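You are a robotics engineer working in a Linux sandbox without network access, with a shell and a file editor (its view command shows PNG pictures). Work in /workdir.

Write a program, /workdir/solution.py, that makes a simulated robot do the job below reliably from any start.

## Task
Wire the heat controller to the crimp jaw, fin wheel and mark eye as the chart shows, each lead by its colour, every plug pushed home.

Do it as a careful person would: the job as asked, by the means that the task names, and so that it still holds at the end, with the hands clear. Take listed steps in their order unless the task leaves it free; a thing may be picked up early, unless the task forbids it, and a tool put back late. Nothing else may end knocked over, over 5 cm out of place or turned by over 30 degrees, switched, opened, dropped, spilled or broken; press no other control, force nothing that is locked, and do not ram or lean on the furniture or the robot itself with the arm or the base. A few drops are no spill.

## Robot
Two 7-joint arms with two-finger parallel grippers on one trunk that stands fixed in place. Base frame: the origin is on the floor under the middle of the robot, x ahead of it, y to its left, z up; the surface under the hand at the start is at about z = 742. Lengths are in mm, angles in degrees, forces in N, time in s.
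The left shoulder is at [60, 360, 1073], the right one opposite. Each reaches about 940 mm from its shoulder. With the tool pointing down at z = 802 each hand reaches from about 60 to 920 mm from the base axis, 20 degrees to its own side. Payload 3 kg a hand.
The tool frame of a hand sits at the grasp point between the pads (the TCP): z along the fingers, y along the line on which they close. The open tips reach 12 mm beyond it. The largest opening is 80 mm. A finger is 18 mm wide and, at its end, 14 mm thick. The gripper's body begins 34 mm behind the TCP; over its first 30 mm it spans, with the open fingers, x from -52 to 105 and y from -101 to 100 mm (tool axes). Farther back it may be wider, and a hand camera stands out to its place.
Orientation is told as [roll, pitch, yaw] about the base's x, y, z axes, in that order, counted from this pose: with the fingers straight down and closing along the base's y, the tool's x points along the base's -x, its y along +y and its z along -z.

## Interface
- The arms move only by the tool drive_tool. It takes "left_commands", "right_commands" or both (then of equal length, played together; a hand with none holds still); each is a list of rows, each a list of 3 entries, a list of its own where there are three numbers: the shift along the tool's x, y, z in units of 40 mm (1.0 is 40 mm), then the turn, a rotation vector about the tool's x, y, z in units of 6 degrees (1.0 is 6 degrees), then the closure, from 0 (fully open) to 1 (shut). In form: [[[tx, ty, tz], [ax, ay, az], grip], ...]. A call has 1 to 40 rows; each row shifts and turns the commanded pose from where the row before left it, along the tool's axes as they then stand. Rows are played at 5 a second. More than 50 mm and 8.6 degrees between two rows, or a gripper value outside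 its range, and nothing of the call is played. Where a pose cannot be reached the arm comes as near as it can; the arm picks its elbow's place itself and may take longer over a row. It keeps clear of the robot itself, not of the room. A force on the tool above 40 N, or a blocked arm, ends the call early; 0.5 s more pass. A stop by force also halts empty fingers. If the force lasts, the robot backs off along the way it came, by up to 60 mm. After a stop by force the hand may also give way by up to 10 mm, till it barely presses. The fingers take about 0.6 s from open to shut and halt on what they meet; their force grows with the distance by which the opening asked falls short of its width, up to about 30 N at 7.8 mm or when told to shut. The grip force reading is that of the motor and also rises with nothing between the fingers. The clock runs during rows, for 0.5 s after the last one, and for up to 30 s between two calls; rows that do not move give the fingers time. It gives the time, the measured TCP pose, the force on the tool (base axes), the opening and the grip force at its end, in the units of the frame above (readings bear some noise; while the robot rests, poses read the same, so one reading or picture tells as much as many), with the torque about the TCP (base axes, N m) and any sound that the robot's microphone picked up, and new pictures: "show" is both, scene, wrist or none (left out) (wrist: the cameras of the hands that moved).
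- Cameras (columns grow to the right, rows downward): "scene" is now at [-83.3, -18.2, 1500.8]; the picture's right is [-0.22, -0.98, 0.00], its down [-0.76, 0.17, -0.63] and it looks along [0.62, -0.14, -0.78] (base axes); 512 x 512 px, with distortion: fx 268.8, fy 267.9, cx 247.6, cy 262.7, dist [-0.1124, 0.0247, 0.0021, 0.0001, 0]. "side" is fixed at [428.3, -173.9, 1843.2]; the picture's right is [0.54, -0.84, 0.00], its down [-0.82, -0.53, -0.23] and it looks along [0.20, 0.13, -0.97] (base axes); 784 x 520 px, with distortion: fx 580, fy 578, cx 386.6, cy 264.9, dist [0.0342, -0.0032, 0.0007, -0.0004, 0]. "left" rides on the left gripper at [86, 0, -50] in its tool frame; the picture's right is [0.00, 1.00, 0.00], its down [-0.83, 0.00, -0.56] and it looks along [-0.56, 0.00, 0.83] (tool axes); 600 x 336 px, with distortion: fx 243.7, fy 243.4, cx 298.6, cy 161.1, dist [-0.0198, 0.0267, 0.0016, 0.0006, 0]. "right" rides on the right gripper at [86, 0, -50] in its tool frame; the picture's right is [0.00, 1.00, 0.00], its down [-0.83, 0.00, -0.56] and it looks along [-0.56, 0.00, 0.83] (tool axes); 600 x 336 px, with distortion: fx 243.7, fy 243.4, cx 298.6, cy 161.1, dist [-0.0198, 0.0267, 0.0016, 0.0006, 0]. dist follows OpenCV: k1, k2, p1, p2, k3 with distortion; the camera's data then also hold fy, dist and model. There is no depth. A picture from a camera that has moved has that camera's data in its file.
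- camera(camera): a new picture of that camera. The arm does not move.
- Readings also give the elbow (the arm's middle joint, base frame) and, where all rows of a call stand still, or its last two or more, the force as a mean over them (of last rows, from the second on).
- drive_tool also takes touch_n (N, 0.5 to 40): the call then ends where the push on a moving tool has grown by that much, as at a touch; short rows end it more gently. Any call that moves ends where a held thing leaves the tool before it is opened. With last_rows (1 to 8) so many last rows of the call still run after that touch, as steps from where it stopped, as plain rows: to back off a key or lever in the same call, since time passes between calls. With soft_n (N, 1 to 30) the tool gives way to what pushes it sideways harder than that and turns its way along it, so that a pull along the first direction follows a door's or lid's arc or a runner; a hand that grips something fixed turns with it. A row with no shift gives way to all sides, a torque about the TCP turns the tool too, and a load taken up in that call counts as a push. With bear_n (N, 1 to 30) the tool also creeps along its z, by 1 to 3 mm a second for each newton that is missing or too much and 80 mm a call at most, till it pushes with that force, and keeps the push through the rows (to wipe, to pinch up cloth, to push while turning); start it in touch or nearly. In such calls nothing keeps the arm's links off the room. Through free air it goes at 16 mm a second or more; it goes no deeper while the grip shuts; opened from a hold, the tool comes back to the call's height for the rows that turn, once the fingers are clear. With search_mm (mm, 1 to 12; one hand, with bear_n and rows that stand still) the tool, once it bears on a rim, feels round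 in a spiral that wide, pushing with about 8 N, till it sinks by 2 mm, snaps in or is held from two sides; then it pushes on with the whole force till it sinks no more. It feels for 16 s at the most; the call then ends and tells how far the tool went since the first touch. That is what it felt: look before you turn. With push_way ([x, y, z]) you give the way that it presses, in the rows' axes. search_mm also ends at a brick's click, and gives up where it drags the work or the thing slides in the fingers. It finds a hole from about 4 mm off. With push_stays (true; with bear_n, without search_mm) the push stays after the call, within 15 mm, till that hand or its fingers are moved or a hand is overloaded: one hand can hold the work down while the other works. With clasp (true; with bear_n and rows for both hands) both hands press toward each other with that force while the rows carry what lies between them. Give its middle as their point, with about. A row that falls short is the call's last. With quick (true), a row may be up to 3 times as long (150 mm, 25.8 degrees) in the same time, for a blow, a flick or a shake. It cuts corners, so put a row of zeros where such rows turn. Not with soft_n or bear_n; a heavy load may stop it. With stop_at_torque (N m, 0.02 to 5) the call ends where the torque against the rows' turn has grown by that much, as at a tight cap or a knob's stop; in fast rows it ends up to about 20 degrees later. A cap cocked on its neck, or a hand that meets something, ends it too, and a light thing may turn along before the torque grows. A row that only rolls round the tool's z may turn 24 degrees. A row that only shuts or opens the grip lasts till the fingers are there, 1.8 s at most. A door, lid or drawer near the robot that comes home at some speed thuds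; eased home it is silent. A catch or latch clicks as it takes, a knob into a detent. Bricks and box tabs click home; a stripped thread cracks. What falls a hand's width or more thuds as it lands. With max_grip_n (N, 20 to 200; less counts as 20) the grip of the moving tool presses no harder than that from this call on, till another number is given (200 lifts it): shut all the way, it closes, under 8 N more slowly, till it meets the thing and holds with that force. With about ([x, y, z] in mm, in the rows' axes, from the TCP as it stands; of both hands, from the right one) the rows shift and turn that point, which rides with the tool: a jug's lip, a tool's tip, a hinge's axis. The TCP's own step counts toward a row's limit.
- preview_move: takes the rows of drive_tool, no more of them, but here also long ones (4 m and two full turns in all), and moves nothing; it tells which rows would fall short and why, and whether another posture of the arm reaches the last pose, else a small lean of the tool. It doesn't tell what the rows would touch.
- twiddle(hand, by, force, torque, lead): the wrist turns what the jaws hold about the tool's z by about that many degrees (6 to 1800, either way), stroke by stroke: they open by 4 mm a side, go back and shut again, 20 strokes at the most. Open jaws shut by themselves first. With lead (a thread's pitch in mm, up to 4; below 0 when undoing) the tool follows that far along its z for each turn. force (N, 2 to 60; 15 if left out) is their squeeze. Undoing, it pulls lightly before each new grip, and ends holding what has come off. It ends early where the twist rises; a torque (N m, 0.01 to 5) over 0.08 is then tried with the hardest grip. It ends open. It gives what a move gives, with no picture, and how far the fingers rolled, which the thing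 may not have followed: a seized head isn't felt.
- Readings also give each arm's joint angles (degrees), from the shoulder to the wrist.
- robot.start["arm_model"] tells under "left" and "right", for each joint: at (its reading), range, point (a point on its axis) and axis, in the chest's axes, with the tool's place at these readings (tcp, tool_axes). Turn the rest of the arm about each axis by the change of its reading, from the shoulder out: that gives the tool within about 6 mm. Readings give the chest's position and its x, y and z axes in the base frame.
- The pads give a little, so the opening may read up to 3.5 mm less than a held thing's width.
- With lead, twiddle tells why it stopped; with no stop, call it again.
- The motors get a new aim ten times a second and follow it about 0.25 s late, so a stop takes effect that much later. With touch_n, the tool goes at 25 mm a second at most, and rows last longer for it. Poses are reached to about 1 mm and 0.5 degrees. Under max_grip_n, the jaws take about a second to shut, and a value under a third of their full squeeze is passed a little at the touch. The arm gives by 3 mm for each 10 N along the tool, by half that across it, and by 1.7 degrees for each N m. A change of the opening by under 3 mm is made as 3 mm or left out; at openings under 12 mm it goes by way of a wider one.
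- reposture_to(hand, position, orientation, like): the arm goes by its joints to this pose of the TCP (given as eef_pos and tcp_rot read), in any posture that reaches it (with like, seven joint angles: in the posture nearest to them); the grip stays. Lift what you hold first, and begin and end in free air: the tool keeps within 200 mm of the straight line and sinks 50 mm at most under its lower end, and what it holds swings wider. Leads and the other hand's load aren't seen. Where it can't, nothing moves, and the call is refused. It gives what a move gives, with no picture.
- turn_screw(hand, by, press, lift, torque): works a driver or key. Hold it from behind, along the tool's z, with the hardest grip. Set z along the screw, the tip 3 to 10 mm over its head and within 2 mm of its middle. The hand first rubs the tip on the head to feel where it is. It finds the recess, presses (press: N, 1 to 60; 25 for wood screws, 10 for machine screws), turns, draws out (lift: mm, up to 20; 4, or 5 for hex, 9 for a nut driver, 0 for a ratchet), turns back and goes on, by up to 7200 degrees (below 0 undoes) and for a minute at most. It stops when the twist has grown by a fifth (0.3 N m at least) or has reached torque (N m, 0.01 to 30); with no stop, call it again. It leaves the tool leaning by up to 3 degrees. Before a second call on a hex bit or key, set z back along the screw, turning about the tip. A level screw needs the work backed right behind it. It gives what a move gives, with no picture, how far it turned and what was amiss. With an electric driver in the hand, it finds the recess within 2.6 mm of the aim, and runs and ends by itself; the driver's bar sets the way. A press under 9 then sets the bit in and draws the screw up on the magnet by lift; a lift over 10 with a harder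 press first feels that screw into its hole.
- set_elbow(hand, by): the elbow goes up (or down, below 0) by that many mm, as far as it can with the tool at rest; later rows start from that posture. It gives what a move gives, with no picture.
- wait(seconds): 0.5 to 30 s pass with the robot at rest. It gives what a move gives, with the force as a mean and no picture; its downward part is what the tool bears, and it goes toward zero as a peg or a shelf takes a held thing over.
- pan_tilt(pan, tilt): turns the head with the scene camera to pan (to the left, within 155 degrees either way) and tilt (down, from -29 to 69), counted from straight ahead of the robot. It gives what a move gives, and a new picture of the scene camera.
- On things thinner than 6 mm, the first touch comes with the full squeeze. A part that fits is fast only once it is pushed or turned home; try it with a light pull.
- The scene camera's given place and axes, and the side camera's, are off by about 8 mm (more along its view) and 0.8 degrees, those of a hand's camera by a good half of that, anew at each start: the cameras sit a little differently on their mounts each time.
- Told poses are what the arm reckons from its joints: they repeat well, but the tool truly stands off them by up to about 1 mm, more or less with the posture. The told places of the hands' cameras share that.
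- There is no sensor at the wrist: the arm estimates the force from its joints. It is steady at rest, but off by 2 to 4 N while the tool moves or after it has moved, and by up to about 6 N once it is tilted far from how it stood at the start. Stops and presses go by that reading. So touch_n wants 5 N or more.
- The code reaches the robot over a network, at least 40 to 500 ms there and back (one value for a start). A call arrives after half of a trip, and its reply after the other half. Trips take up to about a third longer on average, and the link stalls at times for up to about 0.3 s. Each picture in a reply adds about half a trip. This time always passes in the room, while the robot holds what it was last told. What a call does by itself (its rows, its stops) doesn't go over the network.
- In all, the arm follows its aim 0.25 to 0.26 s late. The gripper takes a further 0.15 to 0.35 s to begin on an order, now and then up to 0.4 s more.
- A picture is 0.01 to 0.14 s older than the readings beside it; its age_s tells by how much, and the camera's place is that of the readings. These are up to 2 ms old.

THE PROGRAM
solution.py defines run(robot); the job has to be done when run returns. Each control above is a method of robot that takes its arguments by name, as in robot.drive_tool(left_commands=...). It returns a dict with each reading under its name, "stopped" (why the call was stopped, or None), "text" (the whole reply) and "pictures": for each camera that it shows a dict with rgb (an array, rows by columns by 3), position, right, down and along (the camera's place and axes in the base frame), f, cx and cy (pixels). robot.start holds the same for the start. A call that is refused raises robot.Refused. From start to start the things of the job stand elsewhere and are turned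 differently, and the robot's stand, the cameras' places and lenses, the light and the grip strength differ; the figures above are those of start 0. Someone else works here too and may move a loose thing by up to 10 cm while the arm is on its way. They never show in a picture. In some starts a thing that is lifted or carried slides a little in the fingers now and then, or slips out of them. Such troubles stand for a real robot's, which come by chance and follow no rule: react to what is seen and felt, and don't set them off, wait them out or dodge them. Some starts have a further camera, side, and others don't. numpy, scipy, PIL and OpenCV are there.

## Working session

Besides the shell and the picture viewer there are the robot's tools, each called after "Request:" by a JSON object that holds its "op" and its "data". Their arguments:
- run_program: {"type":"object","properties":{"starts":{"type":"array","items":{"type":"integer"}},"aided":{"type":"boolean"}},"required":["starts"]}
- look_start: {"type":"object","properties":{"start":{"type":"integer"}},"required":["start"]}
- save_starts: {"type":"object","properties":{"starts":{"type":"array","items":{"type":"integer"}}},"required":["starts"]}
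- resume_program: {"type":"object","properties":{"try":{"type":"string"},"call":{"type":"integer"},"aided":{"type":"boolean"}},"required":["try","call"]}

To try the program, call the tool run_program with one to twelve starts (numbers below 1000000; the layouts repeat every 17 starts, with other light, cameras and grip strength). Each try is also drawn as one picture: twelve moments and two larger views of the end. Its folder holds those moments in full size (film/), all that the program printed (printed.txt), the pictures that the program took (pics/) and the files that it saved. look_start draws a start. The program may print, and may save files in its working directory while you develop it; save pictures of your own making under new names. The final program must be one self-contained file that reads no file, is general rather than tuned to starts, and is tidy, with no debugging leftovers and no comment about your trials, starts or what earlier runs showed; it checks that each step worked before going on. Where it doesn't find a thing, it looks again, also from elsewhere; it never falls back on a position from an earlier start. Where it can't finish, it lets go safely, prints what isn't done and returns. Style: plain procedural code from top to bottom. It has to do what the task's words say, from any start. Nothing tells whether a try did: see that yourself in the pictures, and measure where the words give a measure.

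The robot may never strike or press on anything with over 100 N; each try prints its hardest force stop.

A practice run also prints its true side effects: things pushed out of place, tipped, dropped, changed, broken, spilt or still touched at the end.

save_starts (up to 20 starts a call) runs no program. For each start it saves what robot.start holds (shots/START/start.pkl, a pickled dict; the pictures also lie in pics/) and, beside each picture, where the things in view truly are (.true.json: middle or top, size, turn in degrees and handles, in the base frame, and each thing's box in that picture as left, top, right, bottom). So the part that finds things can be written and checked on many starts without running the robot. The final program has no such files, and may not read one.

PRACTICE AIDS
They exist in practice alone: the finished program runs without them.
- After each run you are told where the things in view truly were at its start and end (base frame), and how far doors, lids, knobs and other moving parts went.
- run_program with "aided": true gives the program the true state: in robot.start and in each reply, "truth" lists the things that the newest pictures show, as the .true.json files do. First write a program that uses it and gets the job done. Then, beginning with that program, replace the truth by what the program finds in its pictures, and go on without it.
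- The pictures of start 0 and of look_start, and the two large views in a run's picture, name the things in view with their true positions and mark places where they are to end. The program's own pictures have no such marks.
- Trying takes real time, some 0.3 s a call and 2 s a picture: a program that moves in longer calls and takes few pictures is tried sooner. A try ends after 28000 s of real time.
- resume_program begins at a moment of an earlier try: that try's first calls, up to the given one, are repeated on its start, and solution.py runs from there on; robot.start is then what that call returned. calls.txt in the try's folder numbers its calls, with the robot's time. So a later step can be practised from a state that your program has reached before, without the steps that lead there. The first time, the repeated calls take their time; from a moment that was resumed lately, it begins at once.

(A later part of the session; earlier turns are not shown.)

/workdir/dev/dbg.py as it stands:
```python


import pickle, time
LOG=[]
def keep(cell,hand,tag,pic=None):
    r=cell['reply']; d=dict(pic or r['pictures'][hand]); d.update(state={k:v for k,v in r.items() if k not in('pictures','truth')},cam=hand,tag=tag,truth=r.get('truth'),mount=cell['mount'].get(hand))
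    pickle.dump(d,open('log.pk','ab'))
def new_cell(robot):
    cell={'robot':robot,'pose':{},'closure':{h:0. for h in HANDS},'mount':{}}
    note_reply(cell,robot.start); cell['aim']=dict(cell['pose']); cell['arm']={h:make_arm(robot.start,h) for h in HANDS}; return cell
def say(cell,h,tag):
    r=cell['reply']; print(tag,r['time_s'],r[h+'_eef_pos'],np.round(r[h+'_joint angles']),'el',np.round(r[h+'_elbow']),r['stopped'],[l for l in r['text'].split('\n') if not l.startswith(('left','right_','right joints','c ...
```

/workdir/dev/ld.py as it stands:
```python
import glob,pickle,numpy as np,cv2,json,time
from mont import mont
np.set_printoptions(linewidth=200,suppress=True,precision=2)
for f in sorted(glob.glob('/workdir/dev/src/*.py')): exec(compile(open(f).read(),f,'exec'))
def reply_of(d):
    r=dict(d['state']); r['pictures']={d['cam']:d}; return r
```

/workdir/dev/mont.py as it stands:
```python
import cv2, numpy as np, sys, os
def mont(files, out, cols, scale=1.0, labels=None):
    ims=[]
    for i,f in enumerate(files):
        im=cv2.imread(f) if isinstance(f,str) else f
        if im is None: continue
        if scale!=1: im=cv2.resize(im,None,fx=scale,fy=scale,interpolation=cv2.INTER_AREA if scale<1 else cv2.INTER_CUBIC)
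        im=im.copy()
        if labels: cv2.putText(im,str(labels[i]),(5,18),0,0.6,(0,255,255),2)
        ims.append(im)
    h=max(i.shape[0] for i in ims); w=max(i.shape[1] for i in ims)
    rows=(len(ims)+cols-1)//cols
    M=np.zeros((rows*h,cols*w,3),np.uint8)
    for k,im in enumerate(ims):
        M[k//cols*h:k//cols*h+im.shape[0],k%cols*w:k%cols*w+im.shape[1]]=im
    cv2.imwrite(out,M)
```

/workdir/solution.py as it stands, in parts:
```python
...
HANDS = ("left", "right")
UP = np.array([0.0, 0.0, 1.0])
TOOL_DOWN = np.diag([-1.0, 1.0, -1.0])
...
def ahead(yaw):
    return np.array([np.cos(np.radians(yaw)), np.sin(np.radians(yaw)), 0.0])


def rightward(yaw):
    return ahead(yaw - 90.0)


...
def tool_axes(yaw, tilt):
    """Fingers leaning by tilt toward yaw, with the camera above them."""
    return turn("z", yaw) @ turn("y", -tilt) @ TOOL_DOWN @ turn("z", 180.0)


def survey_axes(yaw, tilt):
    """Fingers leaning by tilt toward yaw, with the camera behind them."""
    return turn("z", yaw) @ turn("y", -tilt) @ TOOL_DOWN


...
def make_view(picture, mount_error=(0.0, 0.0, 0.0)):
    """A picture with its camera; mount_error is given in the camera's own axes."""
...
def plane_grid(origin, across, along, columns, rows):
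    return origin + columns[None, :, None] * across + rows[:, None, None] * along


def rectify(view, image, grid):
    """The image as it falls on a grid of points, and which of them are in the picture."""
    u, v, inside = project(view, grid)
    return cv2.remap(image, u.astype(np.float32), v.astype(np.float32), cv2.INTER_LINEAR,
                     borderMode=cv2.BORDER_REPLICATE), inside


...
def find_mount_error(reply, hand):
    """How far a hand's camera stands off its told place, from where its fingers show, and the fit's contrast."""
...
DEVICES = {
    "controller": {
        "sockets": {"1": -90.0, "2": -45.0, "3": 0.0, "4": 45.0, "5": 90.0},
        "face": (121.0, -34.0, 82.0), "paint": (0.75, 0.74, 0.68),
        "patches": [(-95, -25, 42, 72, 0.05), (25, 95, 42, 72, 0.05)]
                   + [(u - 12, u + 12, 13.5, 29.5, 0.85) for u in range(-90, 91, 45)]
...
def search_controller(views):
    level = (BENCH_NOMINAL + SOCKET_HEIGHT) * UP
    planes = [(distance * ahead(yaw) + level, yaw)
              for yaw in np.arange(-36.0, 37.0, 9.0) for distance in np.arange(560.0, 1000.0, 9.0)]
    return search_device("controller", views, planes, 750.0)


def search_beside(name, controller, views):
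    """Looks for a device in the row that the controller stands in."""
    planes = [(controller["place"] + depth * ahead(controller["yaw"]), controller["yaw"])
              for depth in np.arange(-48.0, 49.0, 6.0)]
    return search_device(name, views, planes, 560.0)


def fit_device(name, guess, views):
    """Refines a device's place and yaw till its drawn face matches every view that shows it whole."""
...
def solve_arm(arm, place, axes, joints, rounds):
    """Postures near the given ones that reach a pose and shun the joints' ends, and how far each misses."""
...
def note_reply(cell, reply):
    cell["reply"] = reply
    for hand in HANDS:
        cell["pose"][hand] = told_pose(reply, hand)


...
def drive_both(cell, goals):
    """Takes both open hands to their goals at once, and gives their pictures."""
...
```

```bash
cd /workdir/dev
cat >> ld.py <<'E'
def load(path):
    out=[]; f=open(path,'rb')
    while True:
        try: out.append(pickle.load(f))
        except EOFError: return out
def u8(x,g=1.0): return np.ascontiguousarray((255*(np.clip(x,0,255)/255.)**g).astype('u1')[:,:,::-1])
E
cat > t3.py <<'E'
from ld import *
from geo import grid as gr
L=load('../runs/005_start0/log.pk'); M={d['cam']:d['mount'] for d in L}
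V=[make_view(d,M[d['cam']]) for d in L if d['tag'] in('survey','near')]
c=fit_device('controller',search_controller(V[:4]),V[:4]); ims=[]
for n in DEVICES:
    g=c if n=='controller' else search_beside(n,c,V[4:]); f=fit_device(n,g,V[4:]); f2=fit_device(n,g,V); print(n,g,f,f2); f=f or f2
    G=plane_grid(f['place'],rightward(f['yaw']),UP,np.arange(-75,75,.4),np.arange(115,-50,-.4))
    best=min((v for v in V[4:]),key=lambda v:np.linalg.norm(v['place']-f['place']))
    if n!='controller': ims.append(gr(u8(rectify(best,best['rgb'],G)[0],.6)[:,:,::-1],(-75,75),(-115,50),2.5,10))
# side profiles
for n,u,v in(('jaw',-270,V[4]),('fin',235,V[7]),('eye',365,V[7])):
    G=plane_grid(c['place']+u*rightward(c['yaw']),ahead(c['yaw']),UP,np.arange(-30,120,.4),np.arange(115,-50,-.4))
    ims.append(gr(u8(rectify(v,v['rgb'],G)[0],.6)[:,:,::-1],(-30,120),(-115,50),2.5,10))
mont(ims[:3],'m1.png',3)
E
python3 t3.py
```

```text
controller {'place': array([ 738.28, -152.82,  784.15]), 'yaw': -4.654848336809683, 'score': 0.9302394986152649} {'place': array([ 738.48, -151.91,  784.24]), 'yaw': -4.5658204391456065, 'score': 0.9539708495140076} {'place': array([ 738.48, -152.43,  784.13]), 'yaw': -4.584685992309255, 'score': 0.9384042024612427}
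crimp jaw {'score': 0.8802250027656555, 'yaw': -4.654848336809683, 'place': array([760.35, 118.28, 784.15])} {'place': array([756.09, 118.11, 785.73]), 'yaw': -5.004582826532337, 'score': 0.8329289555549622} {'place': array([756.57, 117.31, 784.69]), 'yaw': -4.891369631361664, 'score': 0.828946590423584}
fin wheel {'score': 0.9135286808013916, 'yaw': -4.654848336809683, 'place': array([ 725.19, -387.53,  781.15])} {'place': array([ 719.97, -386.74,  786.38]), 'yaw': -4.414589960680507, 'score': 0.9490332007408142} {'place': array([ 719.86, -386.89,  786.11]), 'yaw': -4.527039694212064, 'score': 0.9424801468849182}
mark eye {'score': 0.8372438549995422, 'yaw': -4.654848336809683, 'place': array([ 720.45, -519.58,  778.15])} {'place': array([ 714.03, -517.87,  783.72]), 'yaw': -1.3203631876098842, 'score': 0.822769045829773} {'place': array([ 714.38, -517.57,  783.2 ]), 'yaw': 2.0483156258466746, 'score': 0.8284677267074585}
```

View /workdir/dev/m1.png

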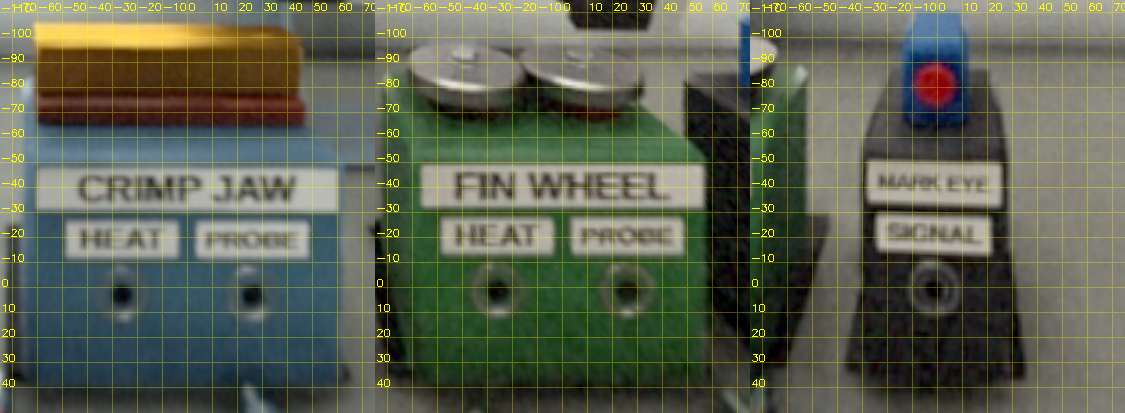

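```bash
cd /workdir/dev; cat > e5.py <<'E'
def rep(cell,h,p,R,seed):
    q,e=solve_arm(cell['arm'][h],p,R,np.array([seed],float),40); print('ik',q.round(),e)
    note_reply(cell,cell['robot'].reposture_to(hand=h,position=p.tolist(),orientation=Rotation.from_matrix(R@TOOL_DOWN).as_euler('xyz',degrees=True).tolist(),like=q[0].tolist())); cell['aim'][h]=(p,R); say(cell,h,'rep')
def run(robot):
    cell=new_cell(robot); V=[]; errs={h:[] for h in HANDS}; pics=[]
    for l,r in((40,-400),(300,-130)):
        drive_both(cell,{'left':(np.array([480.,l,1000]),survey_axes(0,20)),'right':(np.array([480.,r,1000]),survey_axes(0,20))})
        for h in HANDS: errs[h].append(find_mount_error(cell['reply'],h)[0]); pics.append((h,cell['reply']['pictures'][h])); keep(cell,h,'survey')
    cell['mount']={h:np.mean(errs[h],0) for h in HANDS}
    V=[make_view(p,cell['mount'][h]) for h,p in pics]
    c=search_controller(V); c=fit_device('controller',c,V); print(c)
    at=lambda d,u,z:c['place']-d*ahead(c['yaw'])+u*rightward(c['yaw'])+z*UP
    for l,r in((-120,250),(-340,100),(-230,420)):
        drive_both(cell,{h:(at(140,u,150),survey_axes(c['yaw'],22)) for h,u in zip(HANDS,(l,r))})
        for h in HANDS: keep(cell,h,'near')
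    drive_both(cell,{h:(at(240,u,200),survey_axes(c['yaw'],0)) for h,u in zip(HANDS,(-280,330))})
    for h,u in zip(HANDS,(-280,330)): rep(cell,h,at(240,u,200),tool_axes(c['yaw'],40),[-80,45,70,130,-130,25,-90])
    for l,r in((-280,330),(-280,100),(-100,330)):
        drive_both(cell,{h:(at(240,u,200),tool_axes(c['yaw'],40)) for h,u in zip(HANDS,(l,r))})
        for h in HANDS: keep(cell,h,'over'); say(cell,h,'over')
E
cat src/*.py dbg.py e5.py > ../solution.py
```

```text
(no output)
```

Request:
{"op": "run_program", "data": {"starts": [10,12,16,17,22,30,45], "aided": true}}

```text
start 10: the program ran to its end; ended at 41 s after 11 calls; force stops 0; side effects: none; picture: runs/006_start10/film.png
truly, at the start (base frame, mm): green lead middle [580.0, 21.0, 742.0]; green plug middle [667.0, 134.0, 744.0], turned -50.0 degrees; green plug middle [682.0, 70.0, 744.0], turned -35.0 degrees; red lead middle [649.0, 355.0, 740.0]; red plug middle [756.0, 327.0, 744.0], turned -154.0 degrees; red plug middle [714.0, 213.0, 744.0], turned -143.0 degrees; yellow lead middle [631.0, -481.0, 740.0]; yellow plug middle [703.0, -362.0, 744.0], turned -47.0 degrees; yellow plug middle [774.0, -475.0, 744.0], turned -73.0 degrees; blue lead middle [627.0, -13.0, 740.0]; blue plug middle [759.0, -9.0, 744.0], turned -106.0 degrees; blue plug middle [738.0, -86.0, 744.0], turned -106.0 degrees; orange lead middle [602.0, -261.0, 740.0]; orange plug middle [691.0, -153.0, 744.0], turned -56.0 degrees; orange plug middle [732.0, -250.0, 744.0], turned -53.0 degrees
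truly, at the end (base frame, mm): green lead middle [580.0, 21.0, 742.0]; green plug middle [667.0, 134.0, 744.0], turned -50.0 degrees; green plug middle [682.0, 70.0, 744.0], turned -35.0 degrees; red lead middle [649.0, 355.0, 740.0]; red plug middle [756.0, 327.0, 744.0], turned -154.0 degrees; red plug middle [714.0, 213.0, 744.0], turned -143.0 degrees; yellow lead middle [631.0, -481.0, 740.0]; yellow plug middle [703.0, -362.0, 744.0], turned -47.0 degrees; yellow plug middle [774.0, -475.0, 744.0], turned -73.0 degrees; blue lead middle [627.0, -13.0, 740.0]; blue plug middle [759.0, -9.0, 744.0], turned -106.0 degrees; blue plug middle [738.0, -86.0, 744.0], turned -106.0 degrees; orange lead middle [602.0, -261.0, 740.0]; orange plug middle [691.0, -153.0, 744.0], turned -56.0 degrees; orange plug middle [732.0, -250.0, 744.0], turned -53.0 degrees
{'place': array([794.21725477, -34.932102  , 782.51935172]), 'yaw': -0.8346671768437793, 'score': 0.9412784576416016}
ik [[ -91.   26.   99.  145. -101.   24.  -90.]] [3.7126267e-08]
rep 28.1 [558.4, 248.5, 982.5] [ -91.   26.   99.  145. -101.   25.  -89.] el [ 139.  488. 1363.] None []
ik [[-109.   29.   99.  148. -104.   18. -100.]] [1.11006904e-07]
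rep 32.4 [549.6, -361.7, 982.8] [-109.   30.   99.  148. -105.   18. -100.] el [  89. -524. 1354.] None []
over 34.0 [558.5, 248.5, 982.7] [ -91.   26.   99.  145. -101.   25.  -89.] el [ 139.  488. 1363.] None []
over 34.0 [549.6, -361.6, 982.7] [-109.   30.   99.  148. -104.   18. -100.] el [  89. -524. 1354.] None []
over 37.1 [558.4, 248.6, 982.7] [ -91.   26.   99.  145. -101.   25.  -89.] el [ 139.  488. 1363.] None []
over 37.1 [552.4, -130.9, 983.1] [-66.  15.  91. 139. -90.  27. -80.] el [ 167. -399. 1379.] None []
over 40.2 [555.7, 69.1, 982.0] [-47.  22.  80. 133. -91.  37. -80.] el [ 210.  401. 1360.] None []
over 40.2 [549.0, -361.5, 982.2] [-109.   29.   99.  148. -105.   17. -100.] el [  90. -522. 1355.] None []

start 12: the program ran to its end; ended at 36 s after 11 calls; force stops 0; side effects: none; picture: runs/006_start12/film.png
truly, at the start (base frame, mm): green lead middle [449.0, 93.0, 752.0]; green plug middle [544.0, 90.0, 756.0], turned -108.0 degrees; green plug middle [587.0, 92.0, 757.0], turned -119.0 degrees; red lead middle [569.0, 418.0, 752.0]; red plug middle [720.0, 401.0, 756.0], turned -129.0 degrees; red plug middle [611.0, 288.0, 756.0], turned -119.0 degrees; yellow lead middle [523.0, -239.0, 752.0]; yellow plug middle [668.0, -205.0, 756.0], turned -93.0 degrees; yellow plug middle [614.0, -346.0, 756.0], turned -117.0 degrees; blue lead middle [581.0, 72.0, 752.0]; blue plug middle [684.0, 131.0, 756.0], turned -90.0 degrees; blue plug middle [724.0, 33.0, 756.0], turned -91.0 degrees; orange lead middle [582.0, -36.0, 752.0]; orange plug middle [702.0, -74.0, 756.0], turned -126.0 degrees; orange plug middle [684.0, -118.0, 756.0], turned -120.0 degrees
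truly, at the end (base frame, mm): green lead middle [449.0, 93.0, 752.0]; green plug middle [544.0, 90.0, 756.0], turned -108.0 degrees; green plug middle [587.0, 92.0, 757.0], turned -119.0 degrees; red lead middle [569.0, 418.0, 752.0]; red plug middle [720.0, 401.0, 756.0], turned -129.0 degrees; red plug middle [611.0, 288.0, 756.0], turned -119.0 degrees; yellow lead middle [523.0, -239.0, 752.0]; yellow plug middle [668.0, -205.0, 756.0], turned -93.0 degrees; yellow plug middle [614.0, -346.0, 756.0], turned -117.0 degrees; blue lead middle [581.0, 72.0, 752.0]; blue plug middle [684.0, 131.0, 756.0], turned -90.0 degrees; blue plug middle [724.0, 33.0, 756.0], turned -91.0 degrees; orange lead middle [582.0, -36.0, 752.0]; orange plug middle [702.0, -74.0, 756.0], turned -126.0 degrees; orange plug middle [684.0, -118.0, 756.0], turned -120.0 degrees
{'place': array([769.59488139,  24.38710747, 790.75577771]), 'yaw': -0.1911340125124386, 'score': 0.9553417563438416}
ik [[-109.   33.  107.  152. -102.   25.  -97.]] [4.74272762e-08]
rep 25.8 [530.4, 305.4, 990.7] [-108.   34.  107.  152. -102.   26.  -98.] el [  86.  534. 1348.] None []
ik [[-109.   33.  108.  152. -102.   25.  -97.]] [4.40983912e-08]
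rep 29.7 [528.2, -304.7, 990.9] [-108.   35.  107.  152. -102.   27.  -97.] el [  84. -536. 1347.] None []
over 31.0 [530.5, 305.3, 990.7] [-108.   34.  107.  152. -102.   26.  -98.] el [  86.  534. 1348.] None []
over 31.0 [528.5, -304.6, 990.8] [-108.   35.  107.  152. -102.   27.  -97.] el [  84. -536. 1347.] None []
over 33.6 [530.6, 305.6, 990.7] [-108.   34.  107.  152. -102.   26.  -98.] el [  86.  534. 1348.] None []
over 33.6 [528.9, -74.5, 990.9] [-61.   8.  92. 138. -81.  26. -80.] el [ 151. -354. 1387.] None []
over 36.3 [530.3, 125.0, 991.0] [-77.  17. 104. 142. -89.  30. -81.] el [ 154.  413. 1381.] None []
over 36.3 [528.1, -305.2, 990.9] [-108.   36.  107.  152. -102.   27.  -98.] el [  84. -540. 1344.] None []

start 16: the program ran to its end; ended at 38 s after 11 calls; force stops 0; side effects: none; picture: runs/006_start16/film.png
truly, at the start (base frame, mm): green lead middle [589.0, 163.0, 751.0]; green plug middle [678.0, 258.0, 755.0], turned -40.0 degrees; green plug middle [712.0, 198.0, 755.0], turned -66.0 degrees; red lead middle [536.0, 273.0, 751.0]; red plug middle [555.0, 382.0, 755.0], turned -42.0 degrees; red plug middle [669.0, 358.0, 755.0], turned -40.0 degrees; yellow lead middle [555.0, -259.0, 751.0]; yellow plug middle [690.0, -181.0, 755.0], turned -66.0 degrees; yellow plug middle [664.0, -324.0, 755.0], turned -90.0 degrees; blue lead middle [543.0, 68.0, 752.0]; blue plug middle [653.0, 62.0, 755.0], turned -107.0 degrees; blue plug middle [671.0, 78.0, 755.0], turned -108.0 degrees; orange lead middle [528.0, -154.0, 751.0]; orange plug middle [609.0, -47.0, 755.0], turned -56.0 degrees; orange plug middle [663.0, -132.0, 755.0], turned -66.0 degrees
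truly, at the end (base frame, mm): green lead middle [589.0, 163.0, 751.0]; green plug middle [678.0, 258.0, 755.0], turned -40.0 degrees; green plug middle [712.0, 198.0, 755.0], turned -66.0 degrees; red lead middle [536.0, 273.0, 751.0]; red plug middle [555.0, 382.0, 755.0], turned -42.0 degrees; red plug middle [669.0, 358.0, 755.0], turned -40.0 degrees; yellow lead middle [555.0, -259.0, 751.0]; yellow plug middle [690.0, -181.0, 755.0], turned -66.0 degrees; yellow plug middle [664.0, -324.0, 755.0], turned -90.0 degrees; blue lead middle [543.0, 68.0, 752.0]; blue plug middle [653.0, 62.0, 755.0], turned -107.0 degrees; blue plug middle [671.0, 78.0, 755.0], turned -108.0 degrees; orange lead middle [528.0, -154.0, 751.0]; orange plug middle [609.0, -47.0, 755.0], turned -56.0 degrees; orange plug middle [663.0, -132.0, 755.0], turned -66.0 degrees
{'place': array([772.99262517,  89.00301293, 792.10438137]), 'yaw': 12.43481391973605, 'score': 0.9313502311706543}
ik [[-116.   46.  118.  162. -100.   44.  -89.]] [1.40674898e-08]
rep 27.0 [478.1, 311.0, 992.3] [-115.   47.  117.  162. -100.   46.  -89.] el [  41.  577. 1316.] None []
ik [[ -83.   33.   84.  137.  -96.   17. -115.]] [2.83896646e-08]
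rep 30.6 [609.8, -284.5, 992.4] [ -83.   30.   83.  137.  -95.   15. -114.] el [ 162. -517. 1341.] None []
over 31.9 [478.1, 311.1, 992.2] [-115.   47.  117.  162. -100.   46.  -89.] el [  41.  577. 1316.] None []
over 31.9 [609.7, -285.0, 992.1] [ -83.   30.   83.  137.  -95.   15. -114.] el [ 162. -517. 1341.] None []
over 34.6 [478.0, 310.8, 992.3] [-115.   47.  117.  162. -100.   46.  -89.] el [  41.  577. 1316.] None []
over 34.6 [559.6, -59.9, 992.2] [-50.  27.  82. 132. -94.  32. -90.] el [ 221. -426. 1349.] None []
over 37.3 [516.6, 134.9, 992.4] [-77.  22. 108. 144. -85.  44. -73.] el [ 156.  432. 1377.] None []
over 37.3 [609.8, -285.0, 992.1] [ -83.   30.   83.  137.  -95.   15. -114.] el [ 162. -516. 1341.] None []

start 17: the program ran to its end; ended at 40 s after 11 calls; force stops 0; side effects: none; picture: runs/006_start17/film.png
truly, at the start (base frame, mm): green lead middle [587.0, 57.0, 745.0]; green plug middle [725.0, 96.0, 749.0], turned -95.0 degrees; green plug middle [687.0, -47.0, 749.0], turned -109.0 degrees; red lead middle [610.0, 168.0, 745.0]; red plug middle [709.0, 220.0, 749.0], turned -60.0 degrees; red plug middle [738.0, 198.0, 749.0], turned -101.0 degrees; yellow lead middle [558.0, -413.0, 745.0]; yellow plug middle [682.0, -351.0, 749.0], turned -78.0 degrees; yellow plug middle [683.0, -449.0, 749.0], turned -87.0 degrees; blue lead middle [536.0, -142.0, 745.0]; blue plug middle [667.0, -150.0, 749.0], turned -98.0 degrees; blue plug middle [646.0, -201.0, 749.0], turned -103.0 degrees; orange lead middle [461.0, -277.0, 745.0]; orange plug middle [569.0, -240.0, 749.0], turned -104.0 degrees; orange plug middle [598.0, -347.0, 749.0], turned -103.0 degrees
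truly, at the end (base frame, mm): green lead middle [587.0, 57.0, 745.0]; green plug middle [725.0, 96.0, 749.0], turned -95.0 degrees; green plug middle [687.0, -47.0, 749.0], turned -109.0 degrees; red lead middle [610.0, 168.0, 745.0]; red plug middle [709.0, 220.0, 749.0], turned -60.0 degrees; red plug middle [738.0, 198.0, 749.0], turned -101.0 degrees; yellow lead middle [558.0, -413.0, 745.0]; yellow plug middle [682.0, -351.0, 749.0], turned -78.0 degrees; yellow plug middle [683.0, -449.0, 749.0], turned -87.0 degrees; blue lead middle [536.0, -142.0, 745.0]; blue plug middle [667.0, -150.0, 749.0], turned -98.0 degrees; blue plug middle [646.0, -201.0, 749.0], turned -103.0 degrees; orange lead middle [461.0, -277.0, 745.0]; orange plug middle [569.0, -240.0, 749.0], turned -104.0 degrees; orange plug middle [598.0, -347.0, 749.0], turned -103.0 degrees
{'place': array([ 737.93055474, -150.68600582,  787.35140094]), 'yaw': -3.979271395435978, 'score': 0.9595746994018555}
ik [[-81.  26. 105. 146. -97.  32. -83.]] [2.42903001e-08]
rep 27.1 [518.5, 146.0, 986.9] [-80.  28. 104. 146. -97.  34. -84.] el [ 161.  473. 1362.] None []
ik [[-136.   46.  104.  159. -102.   22. -122.]] [3.48742091e-07]
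rep 32.5 [475.8, -463.5, 987.3] [-136.   47.  104.  159. -101.   22. -123.] el [ -40. -568. 1304.] None []
over 34.0 [518.3, 145.4, 987.3] [-80.  28. 104. 146. -97.  34. -84.] el [ 161.  473. 1362.] None []
over 34.0 [476.0, -463.5, 987.2] [-136.   47.  104.  159. -101.   22. -123.] el [ -40. -568. 1304.] None []
over 37.0 [518.3, 145.8, 987.3] [-80.  28. 104. 146. -97.  34. -84.] el [ 161.  473. 1362.] None []
over 37.0 [491.5, -232.9, 987.2] [-104.   34.  117.  156.  -98.   37.  -85.] el [  96. -520. 1356.] None []
over 39.9 [505.6, -34.3, 987.1] [-28.  24.  75. 128. -86.  44. -77.] el [ 228.  357. 1353.] None []
over 39.9 [475.1, -463.6, 987.6] [-136.   47.  104.  159. -101.   23. -123.] el [ -42. -569. 1303.] None []

start 22: the program crashed; ended at 26 s after 8 calls; force stops 0; side effects: none; picture: runs/006_start22/film.png
truly, at the start (base frame, mm): green lead middle [617.0, -11.0, 734.0]; green plug middle [758.0, 12.0, 738.0], turned -94.0 degrees; green plug middle [723.0, -70.0, 738.0], turned -91.0 degrees; red lead middle [743.0, 205.0, 734.0]; red plug middle [857.0, 140.0, 738.0], turned -151.0 degrees; red plug middle [778.0, 71.0, 738.0], turned -141.0 degrees; yellow lead middle [426.0, -350.0, 734.0]; yellow plug middle [565.0, -317.0, 738.0], turned -103.0 degrees; yellow plug middle [534.0, -419.0, 738.0], turned -94.0 degrees; blue lead middle [561.0, -39.0, 735.0]; blue plug middle [692.0, -115.0, 738.0], turned -126.0 degrees; blue plug middle [546.0, -175.0, 738.0], turned -170.0 degrees; orange lead middle [473.0, -352.0, 734.0]; orange plug middle [578.0, -272.0, 738.0], turned -70.0 degrees; orange plug middle [605.0, -347.0, 738.0], turned -70.0 degrees
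truly, at the end (base frame, mm): green lead middle [617.0, -11.0, 734.0]; green plug middle [758.0, 12.0, 738.0], turned -94.0 degrees; green plug middle [723.0, -70.0, 738.0], turned -91.0 degrees; red lead middle [743.0, 205.0, 734.0]; red plug middle [857.0, 140.0, 738.0], turned -151.0 degrees; red plug middle [778.0, 71.0, 738.0], turned -141.0 degrees; yellow lead middle [426.0, -350.0, 734.0]; yellow plug middle [565.0, -317.0, 738.0], turned -103.0 degrees; yellow plug middle [534.0, -419.0, 738.0], turned -94.0 degrees; blue lead middle [561.0, -39.0, 735.0]; blue plug middle [692.0, -115.0, 738.0], turned -126.0 degrees; blue plug middle [546.0, -175.0, 738.0], turned -170.0 degrees; orange lead middle [473.0, -352.0, 734.0]; orange plug middle [578.0, -272.0, 738.0], turned -70.0 degrees; orange plug middle [605.0, -347.0, 738.0], turned -70.0 degrees
{'place': array([ 738.13412808, -241.14490108,  775.97205169]), 'yaw': -15.506193069586523, 'score': 0.9146109819412231}
ik [[-52.  31.  77. 132. -99.  28. -94.]] [1.14357935e-08]
rep 25.9 [581.5, 92.6, 976.2] [-50.  28.  75. 132. -98.  25. -94.] el [ 227.  436. 1343.] None []
ik [[-150.   58.  106.  168. -107.   33. -119.]] [2.69682695e-07]
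Traceback (most recent call last):
  File "solution.py", line 435, in run
    for h,u in zip(HANDS,(-280,330)): rep(cell,h,at(240,u,200),tool_axes(c['yaw'],40),[-80,45,70,130,-130,25,-90])
                                      ~~~^^^^^^^^^^^^^^^^^^^^^^^^^^^^^^^^^^^^^^^^^^^^^^^^^^^^^^^^^^^^^^^^^^^^^^^^^
  File "solution.py", line 421, in rep
    note_reply(cell,cell['robot'].reposture_to(hand=h,position=p.tolist(),orientation=Rotation.from_matrix(R@TOOL_DOWN).as_euler('xyz',degrees=True).tolist(),like=q[0].tolist())); cell['aim'][h]=(p,R); say(cell,h,'rep')
                    ~~~~~~~~~~~~~~~~~~~~~~~~~~^^^^^^^^^^^^^^^^^^^^^^^^^^^^^^^^^^^^^^^^^^^^^^^^^^^^^^^^^^^^^^^^^^^^^^^^^^^^^^^^^^^^^^^^^^^^^^^^^^^^^^^^^^^^^^^^^^^^^^^^^^^^^^^^^^^
Refused: it found no way there; nothing moved

start 30: the program ran to its end; ended at 38 s after 11 calls; force stops 0; side effects: none; picture: runs/006_start30/film.png
truly, at the start (base frame, mm): green lead middle [525.0, -140.0, 751.0]; green plug middle [634.0, -128.0, 755.0], turned -111.0 degrees; green plug middle [660.0, -164.0, 755.0], turned -81.0 degrees; red lead middle [615.0, 16.0, 751.0]; red plug middle [711.0, 107.0, 755.0], turned -65.0 degrees; red plug middle [751.0, 17.0, 755.0], turned -87.0 degrees; yellow lead middle [430.0, -545.0, 751.0]; yellow plug middle [569.0, -478.0, 755.0], turned -77.0 degrees; yellow plug middle [536.0, -623.0, 755.0], turned -90.0 degrees; blue lead middle [530.0, -248.0, 751.0]; blue plug middle [657.0, -260.0, 755.0], turned -109.0 degrees; blue plug middle [644.0, -311.0, 755.0], turned -105.0 degrees; orange lead middle [506.0, -405.0, 751.0]; orange plug middle [629.0, -431.0, 755.0], turned -111.0 degrees; orange plug middle [622.0, -453.0, 755.0], turned -104.0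 degrees
truly, at the end (base frame, mm): green lead middle [525.0, -140.0, 751.0]; green plug middle [634.0, -128.0, 755.0], turned -111.0 degrees; green plug middle [660.0, -164.0, 755.0], turned -81.0 degrees; red lead middle [615.0, 16.0, 751.0]; red plug middle [711.0, 107.0, 755.0], turned -65.0 degrees; red plug middle [751.0, 17.0, 755.0], turned -87.0 degrees; yellow lead middle [430.0, -545.0, 751.0]; yellow plug middle [569.0, -478.0, 755.0], turned -77.0 degrees; yellow plug middle [536.0, -623.0, 755.0], turned -90.0 degrees; blue lead middle [530.0, -248.0, 751.0]; blue plug middle [657.0, -260.0, 755.0], turned -109.0 degrees; blue plug middle [644.0, -311.0, 755.0], turned -105.0 degrees; orange lead middle [506.0, -405.0, 751.0]; orange plug middle [629.0, -431.0, 755.0], turned -111.0 degrees; orange plug middle [622.0, -453.0, 755.0], turned -104.0 degrees
{'place': array([ 745.58893925, -281.86673523,  795.63175309]), 'yaw': -10.886437455736095, 'score': 0.9358066320419312}
ik [[-44.  27.  79. 130. -92.  34. -89.]] [2.9675191e-09]
rep 26.3 [563.2, 38.1, 996.0] [-43.  24.  77. 130. -91.  32. -89.] el [ 223.  402. 1353.] None []
ik [[-158.   15.  116.  143. -141.  -12.  -70.]] [0.00012598]
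rep 31.6 [447.5, -561.6, 995.5] [-158.   15.  115.  144. -137.  -12.  -75.] el [  44. -447. 1387.] None []
over 33.0 [563.2, 38.2, 995.9] [-43.  24.  77. 130. -90.  32. -89.] el [ 223.  402. 1353.] None []
over 33.0 [447.9, -560.6, 995.5] [-158.   15.  116.  144. -137.  -12.  -75.] el [  44. -446. 1388.] None []
over 34.8 [563.3, 38.3, 995.9] [-43.  24.  77. 130. -90.  32. -89.] el [ 223.  402. 1353.] None ['right hand out of reach, approached as far as the arm can: row 2 (row 2: joint 1, 5 at its end (1 is at the shoulder); short by 11.0 mm and 1.0 degrees)']
over 34.8 [458.0, -506.3, 994.0] [-164.   15.  136.  143. -164.  -10.  -35.] el [  54. -421. 1394.] None ['right hand out of reach, approached as far as the arm can: row 2 (row 2: joint 1, 5 at its end (1 is at the shoulder); short by 11.0 mm and 1.0 degrees)']
over 37.4 [528.9, -139.0, 995.5] [ -8.  38.  67. 111. -90.  53. -85.] el [ 290.  314. 1300.] None []
over 37.4 [447.7, -560.7, 995.6] [-151.   17.  115.  139. -165.  -12.  -42.] el [  47. -452. 1386.] None []

start 45: the program crashed; ended at 28 s after 8 calls; force stops 0; side effects: none; picture: runs/006_start45/film.png
truly, at the start (base frame, mm): green lead middle [451.0, -110.0, 738.0]; green plug middle [589.0, -68.0, 741.0], turned -77.0 degrees; green plug middle [559.0, -174.0, 741.0], turned -94.0 degrees; red lead middle [498.0, 31.0, 737.0]; red plug middle [623.0, 48.0, 741.0], turned -105.0 degrees; red plug middle [622.0, -16.0, 741.0], turned -90.0 degrees; yellow lead middle [446.0, -514.0, 737.0]; yellow plug middle [567.0, -438.0, 741.0], turned -70.0 degrees; yellow plug middle [564.0, -523.0, 741.0], turned -66.0 degrees; blue lead middle [554.0, -135.0, 740.0]; blue plug middle [692.0, -122.0, 741.0], turned -136.0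 degrees; blue plug middle [634.0, -178.0, 741.0], turned -137.0 degrees; orange lead middle [407.0, -191.0, 736.0]; orange plug middle [538.0, -211.0, 741.0], turned -115.0 degrees; orange plug middle [502.0, -282.0, 741.0], turned -121.0 degrees
truly, at the end (base frame, mm): green lead middle [451.0, -110.0, 738.0]; green plug middle [589.0, -68.0, 741.0], turned -77.0 degrees; green plug middle [559.0, -174.0, 741.0], turned -94.0 degrees; red lead middle [498.0, 31.0, 737.0]; red plug middle [623.0, 48.0, 741.0], turned -105.0 degrees; red plug middle [622.0, -16.0, 741.0], turned -90.0 degrees; yellow lead middle [446.0, -514.0, 737.0]; yellow plug middle [567.0, -438.0, 741.0], turned -70.0 degrees; yellow plug middle [564.0, -523.0, 741.0], turned -66.0 degrees; blue lead middle [554.0, -135.0, 740.0]; blue plug middle [692.0, -122.0, 741.0], turned -136.0 degrees; blue plug middle [634.0, -178.0, 741.0], turned -137.0 degrees; orange lead middle [407.0, -191.0, 736.0]; orange plug middle [538.0, -211.0, 741.0], turned -115.0 degrees; orange plug middle [502.0, -282.0, 741.0], turned -121.0 degrees
{'place': array([ 737.17607886, -204.38361117,  775.53116985]), 'yaw': -13.899831452520313, 'score': 0.9663124680519104}
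ik [[ -60.   29.   82.  136. -101.   26.  -93.]] [1.53069258e-08]
rep 27.1 [571.1, 125.5, 975.2] [ -59.   26.   80.  136. -100.   23.  -92.] el [ 207.  447. 1351.] None []
ik [[-147.   56.  108.  169. -107.   33. -115.]] [2.67007875e-07]
Traceback (most recent call last):
  File "solution.py", line 435, in run
    for h,u in zip(HANDS,(-280,330)): rep(cell,h,at(240,u,200),tool_axes(c['yaw'],40),[-80,45,70,130,-130,25,-90])
                                      ~~~^^^^^^^^^^^^^^^^^^^^^^^^^^^^^^^^^^^^^^^^^^^^^^^^^^^^^^^^^^^^^^^^^^^^^^^^^
  File "solution.py", line 421, in rep
    note_reply(cell,cell['robot'].reposture_to(hand=h,position=p.tolist(),orientation=Rotation.from_matrix(R@TOOL_DOWN).as_euler('xyz',degrees=True).tolist(),like=q[0].tolist())); cell['aim'][h]=(p,R); say(cell,h,'rep')
                    ~~~~~~~~~~~~~~~~~~~~~~~~~~^^^^^^^^^^^^^^^^^^^^^^^^^^^^^^^^^^^^^^^^^^^^^^^^^^^^^^^^^^^^^^^^^^^^^^^^^^^^^^^^^^^^^^^^^^^^^^^^^^^^^^^^^^^^^^^^^^^^^^^^^^^^^^^^^^^
Refused: it found no way there; nothing moved
```

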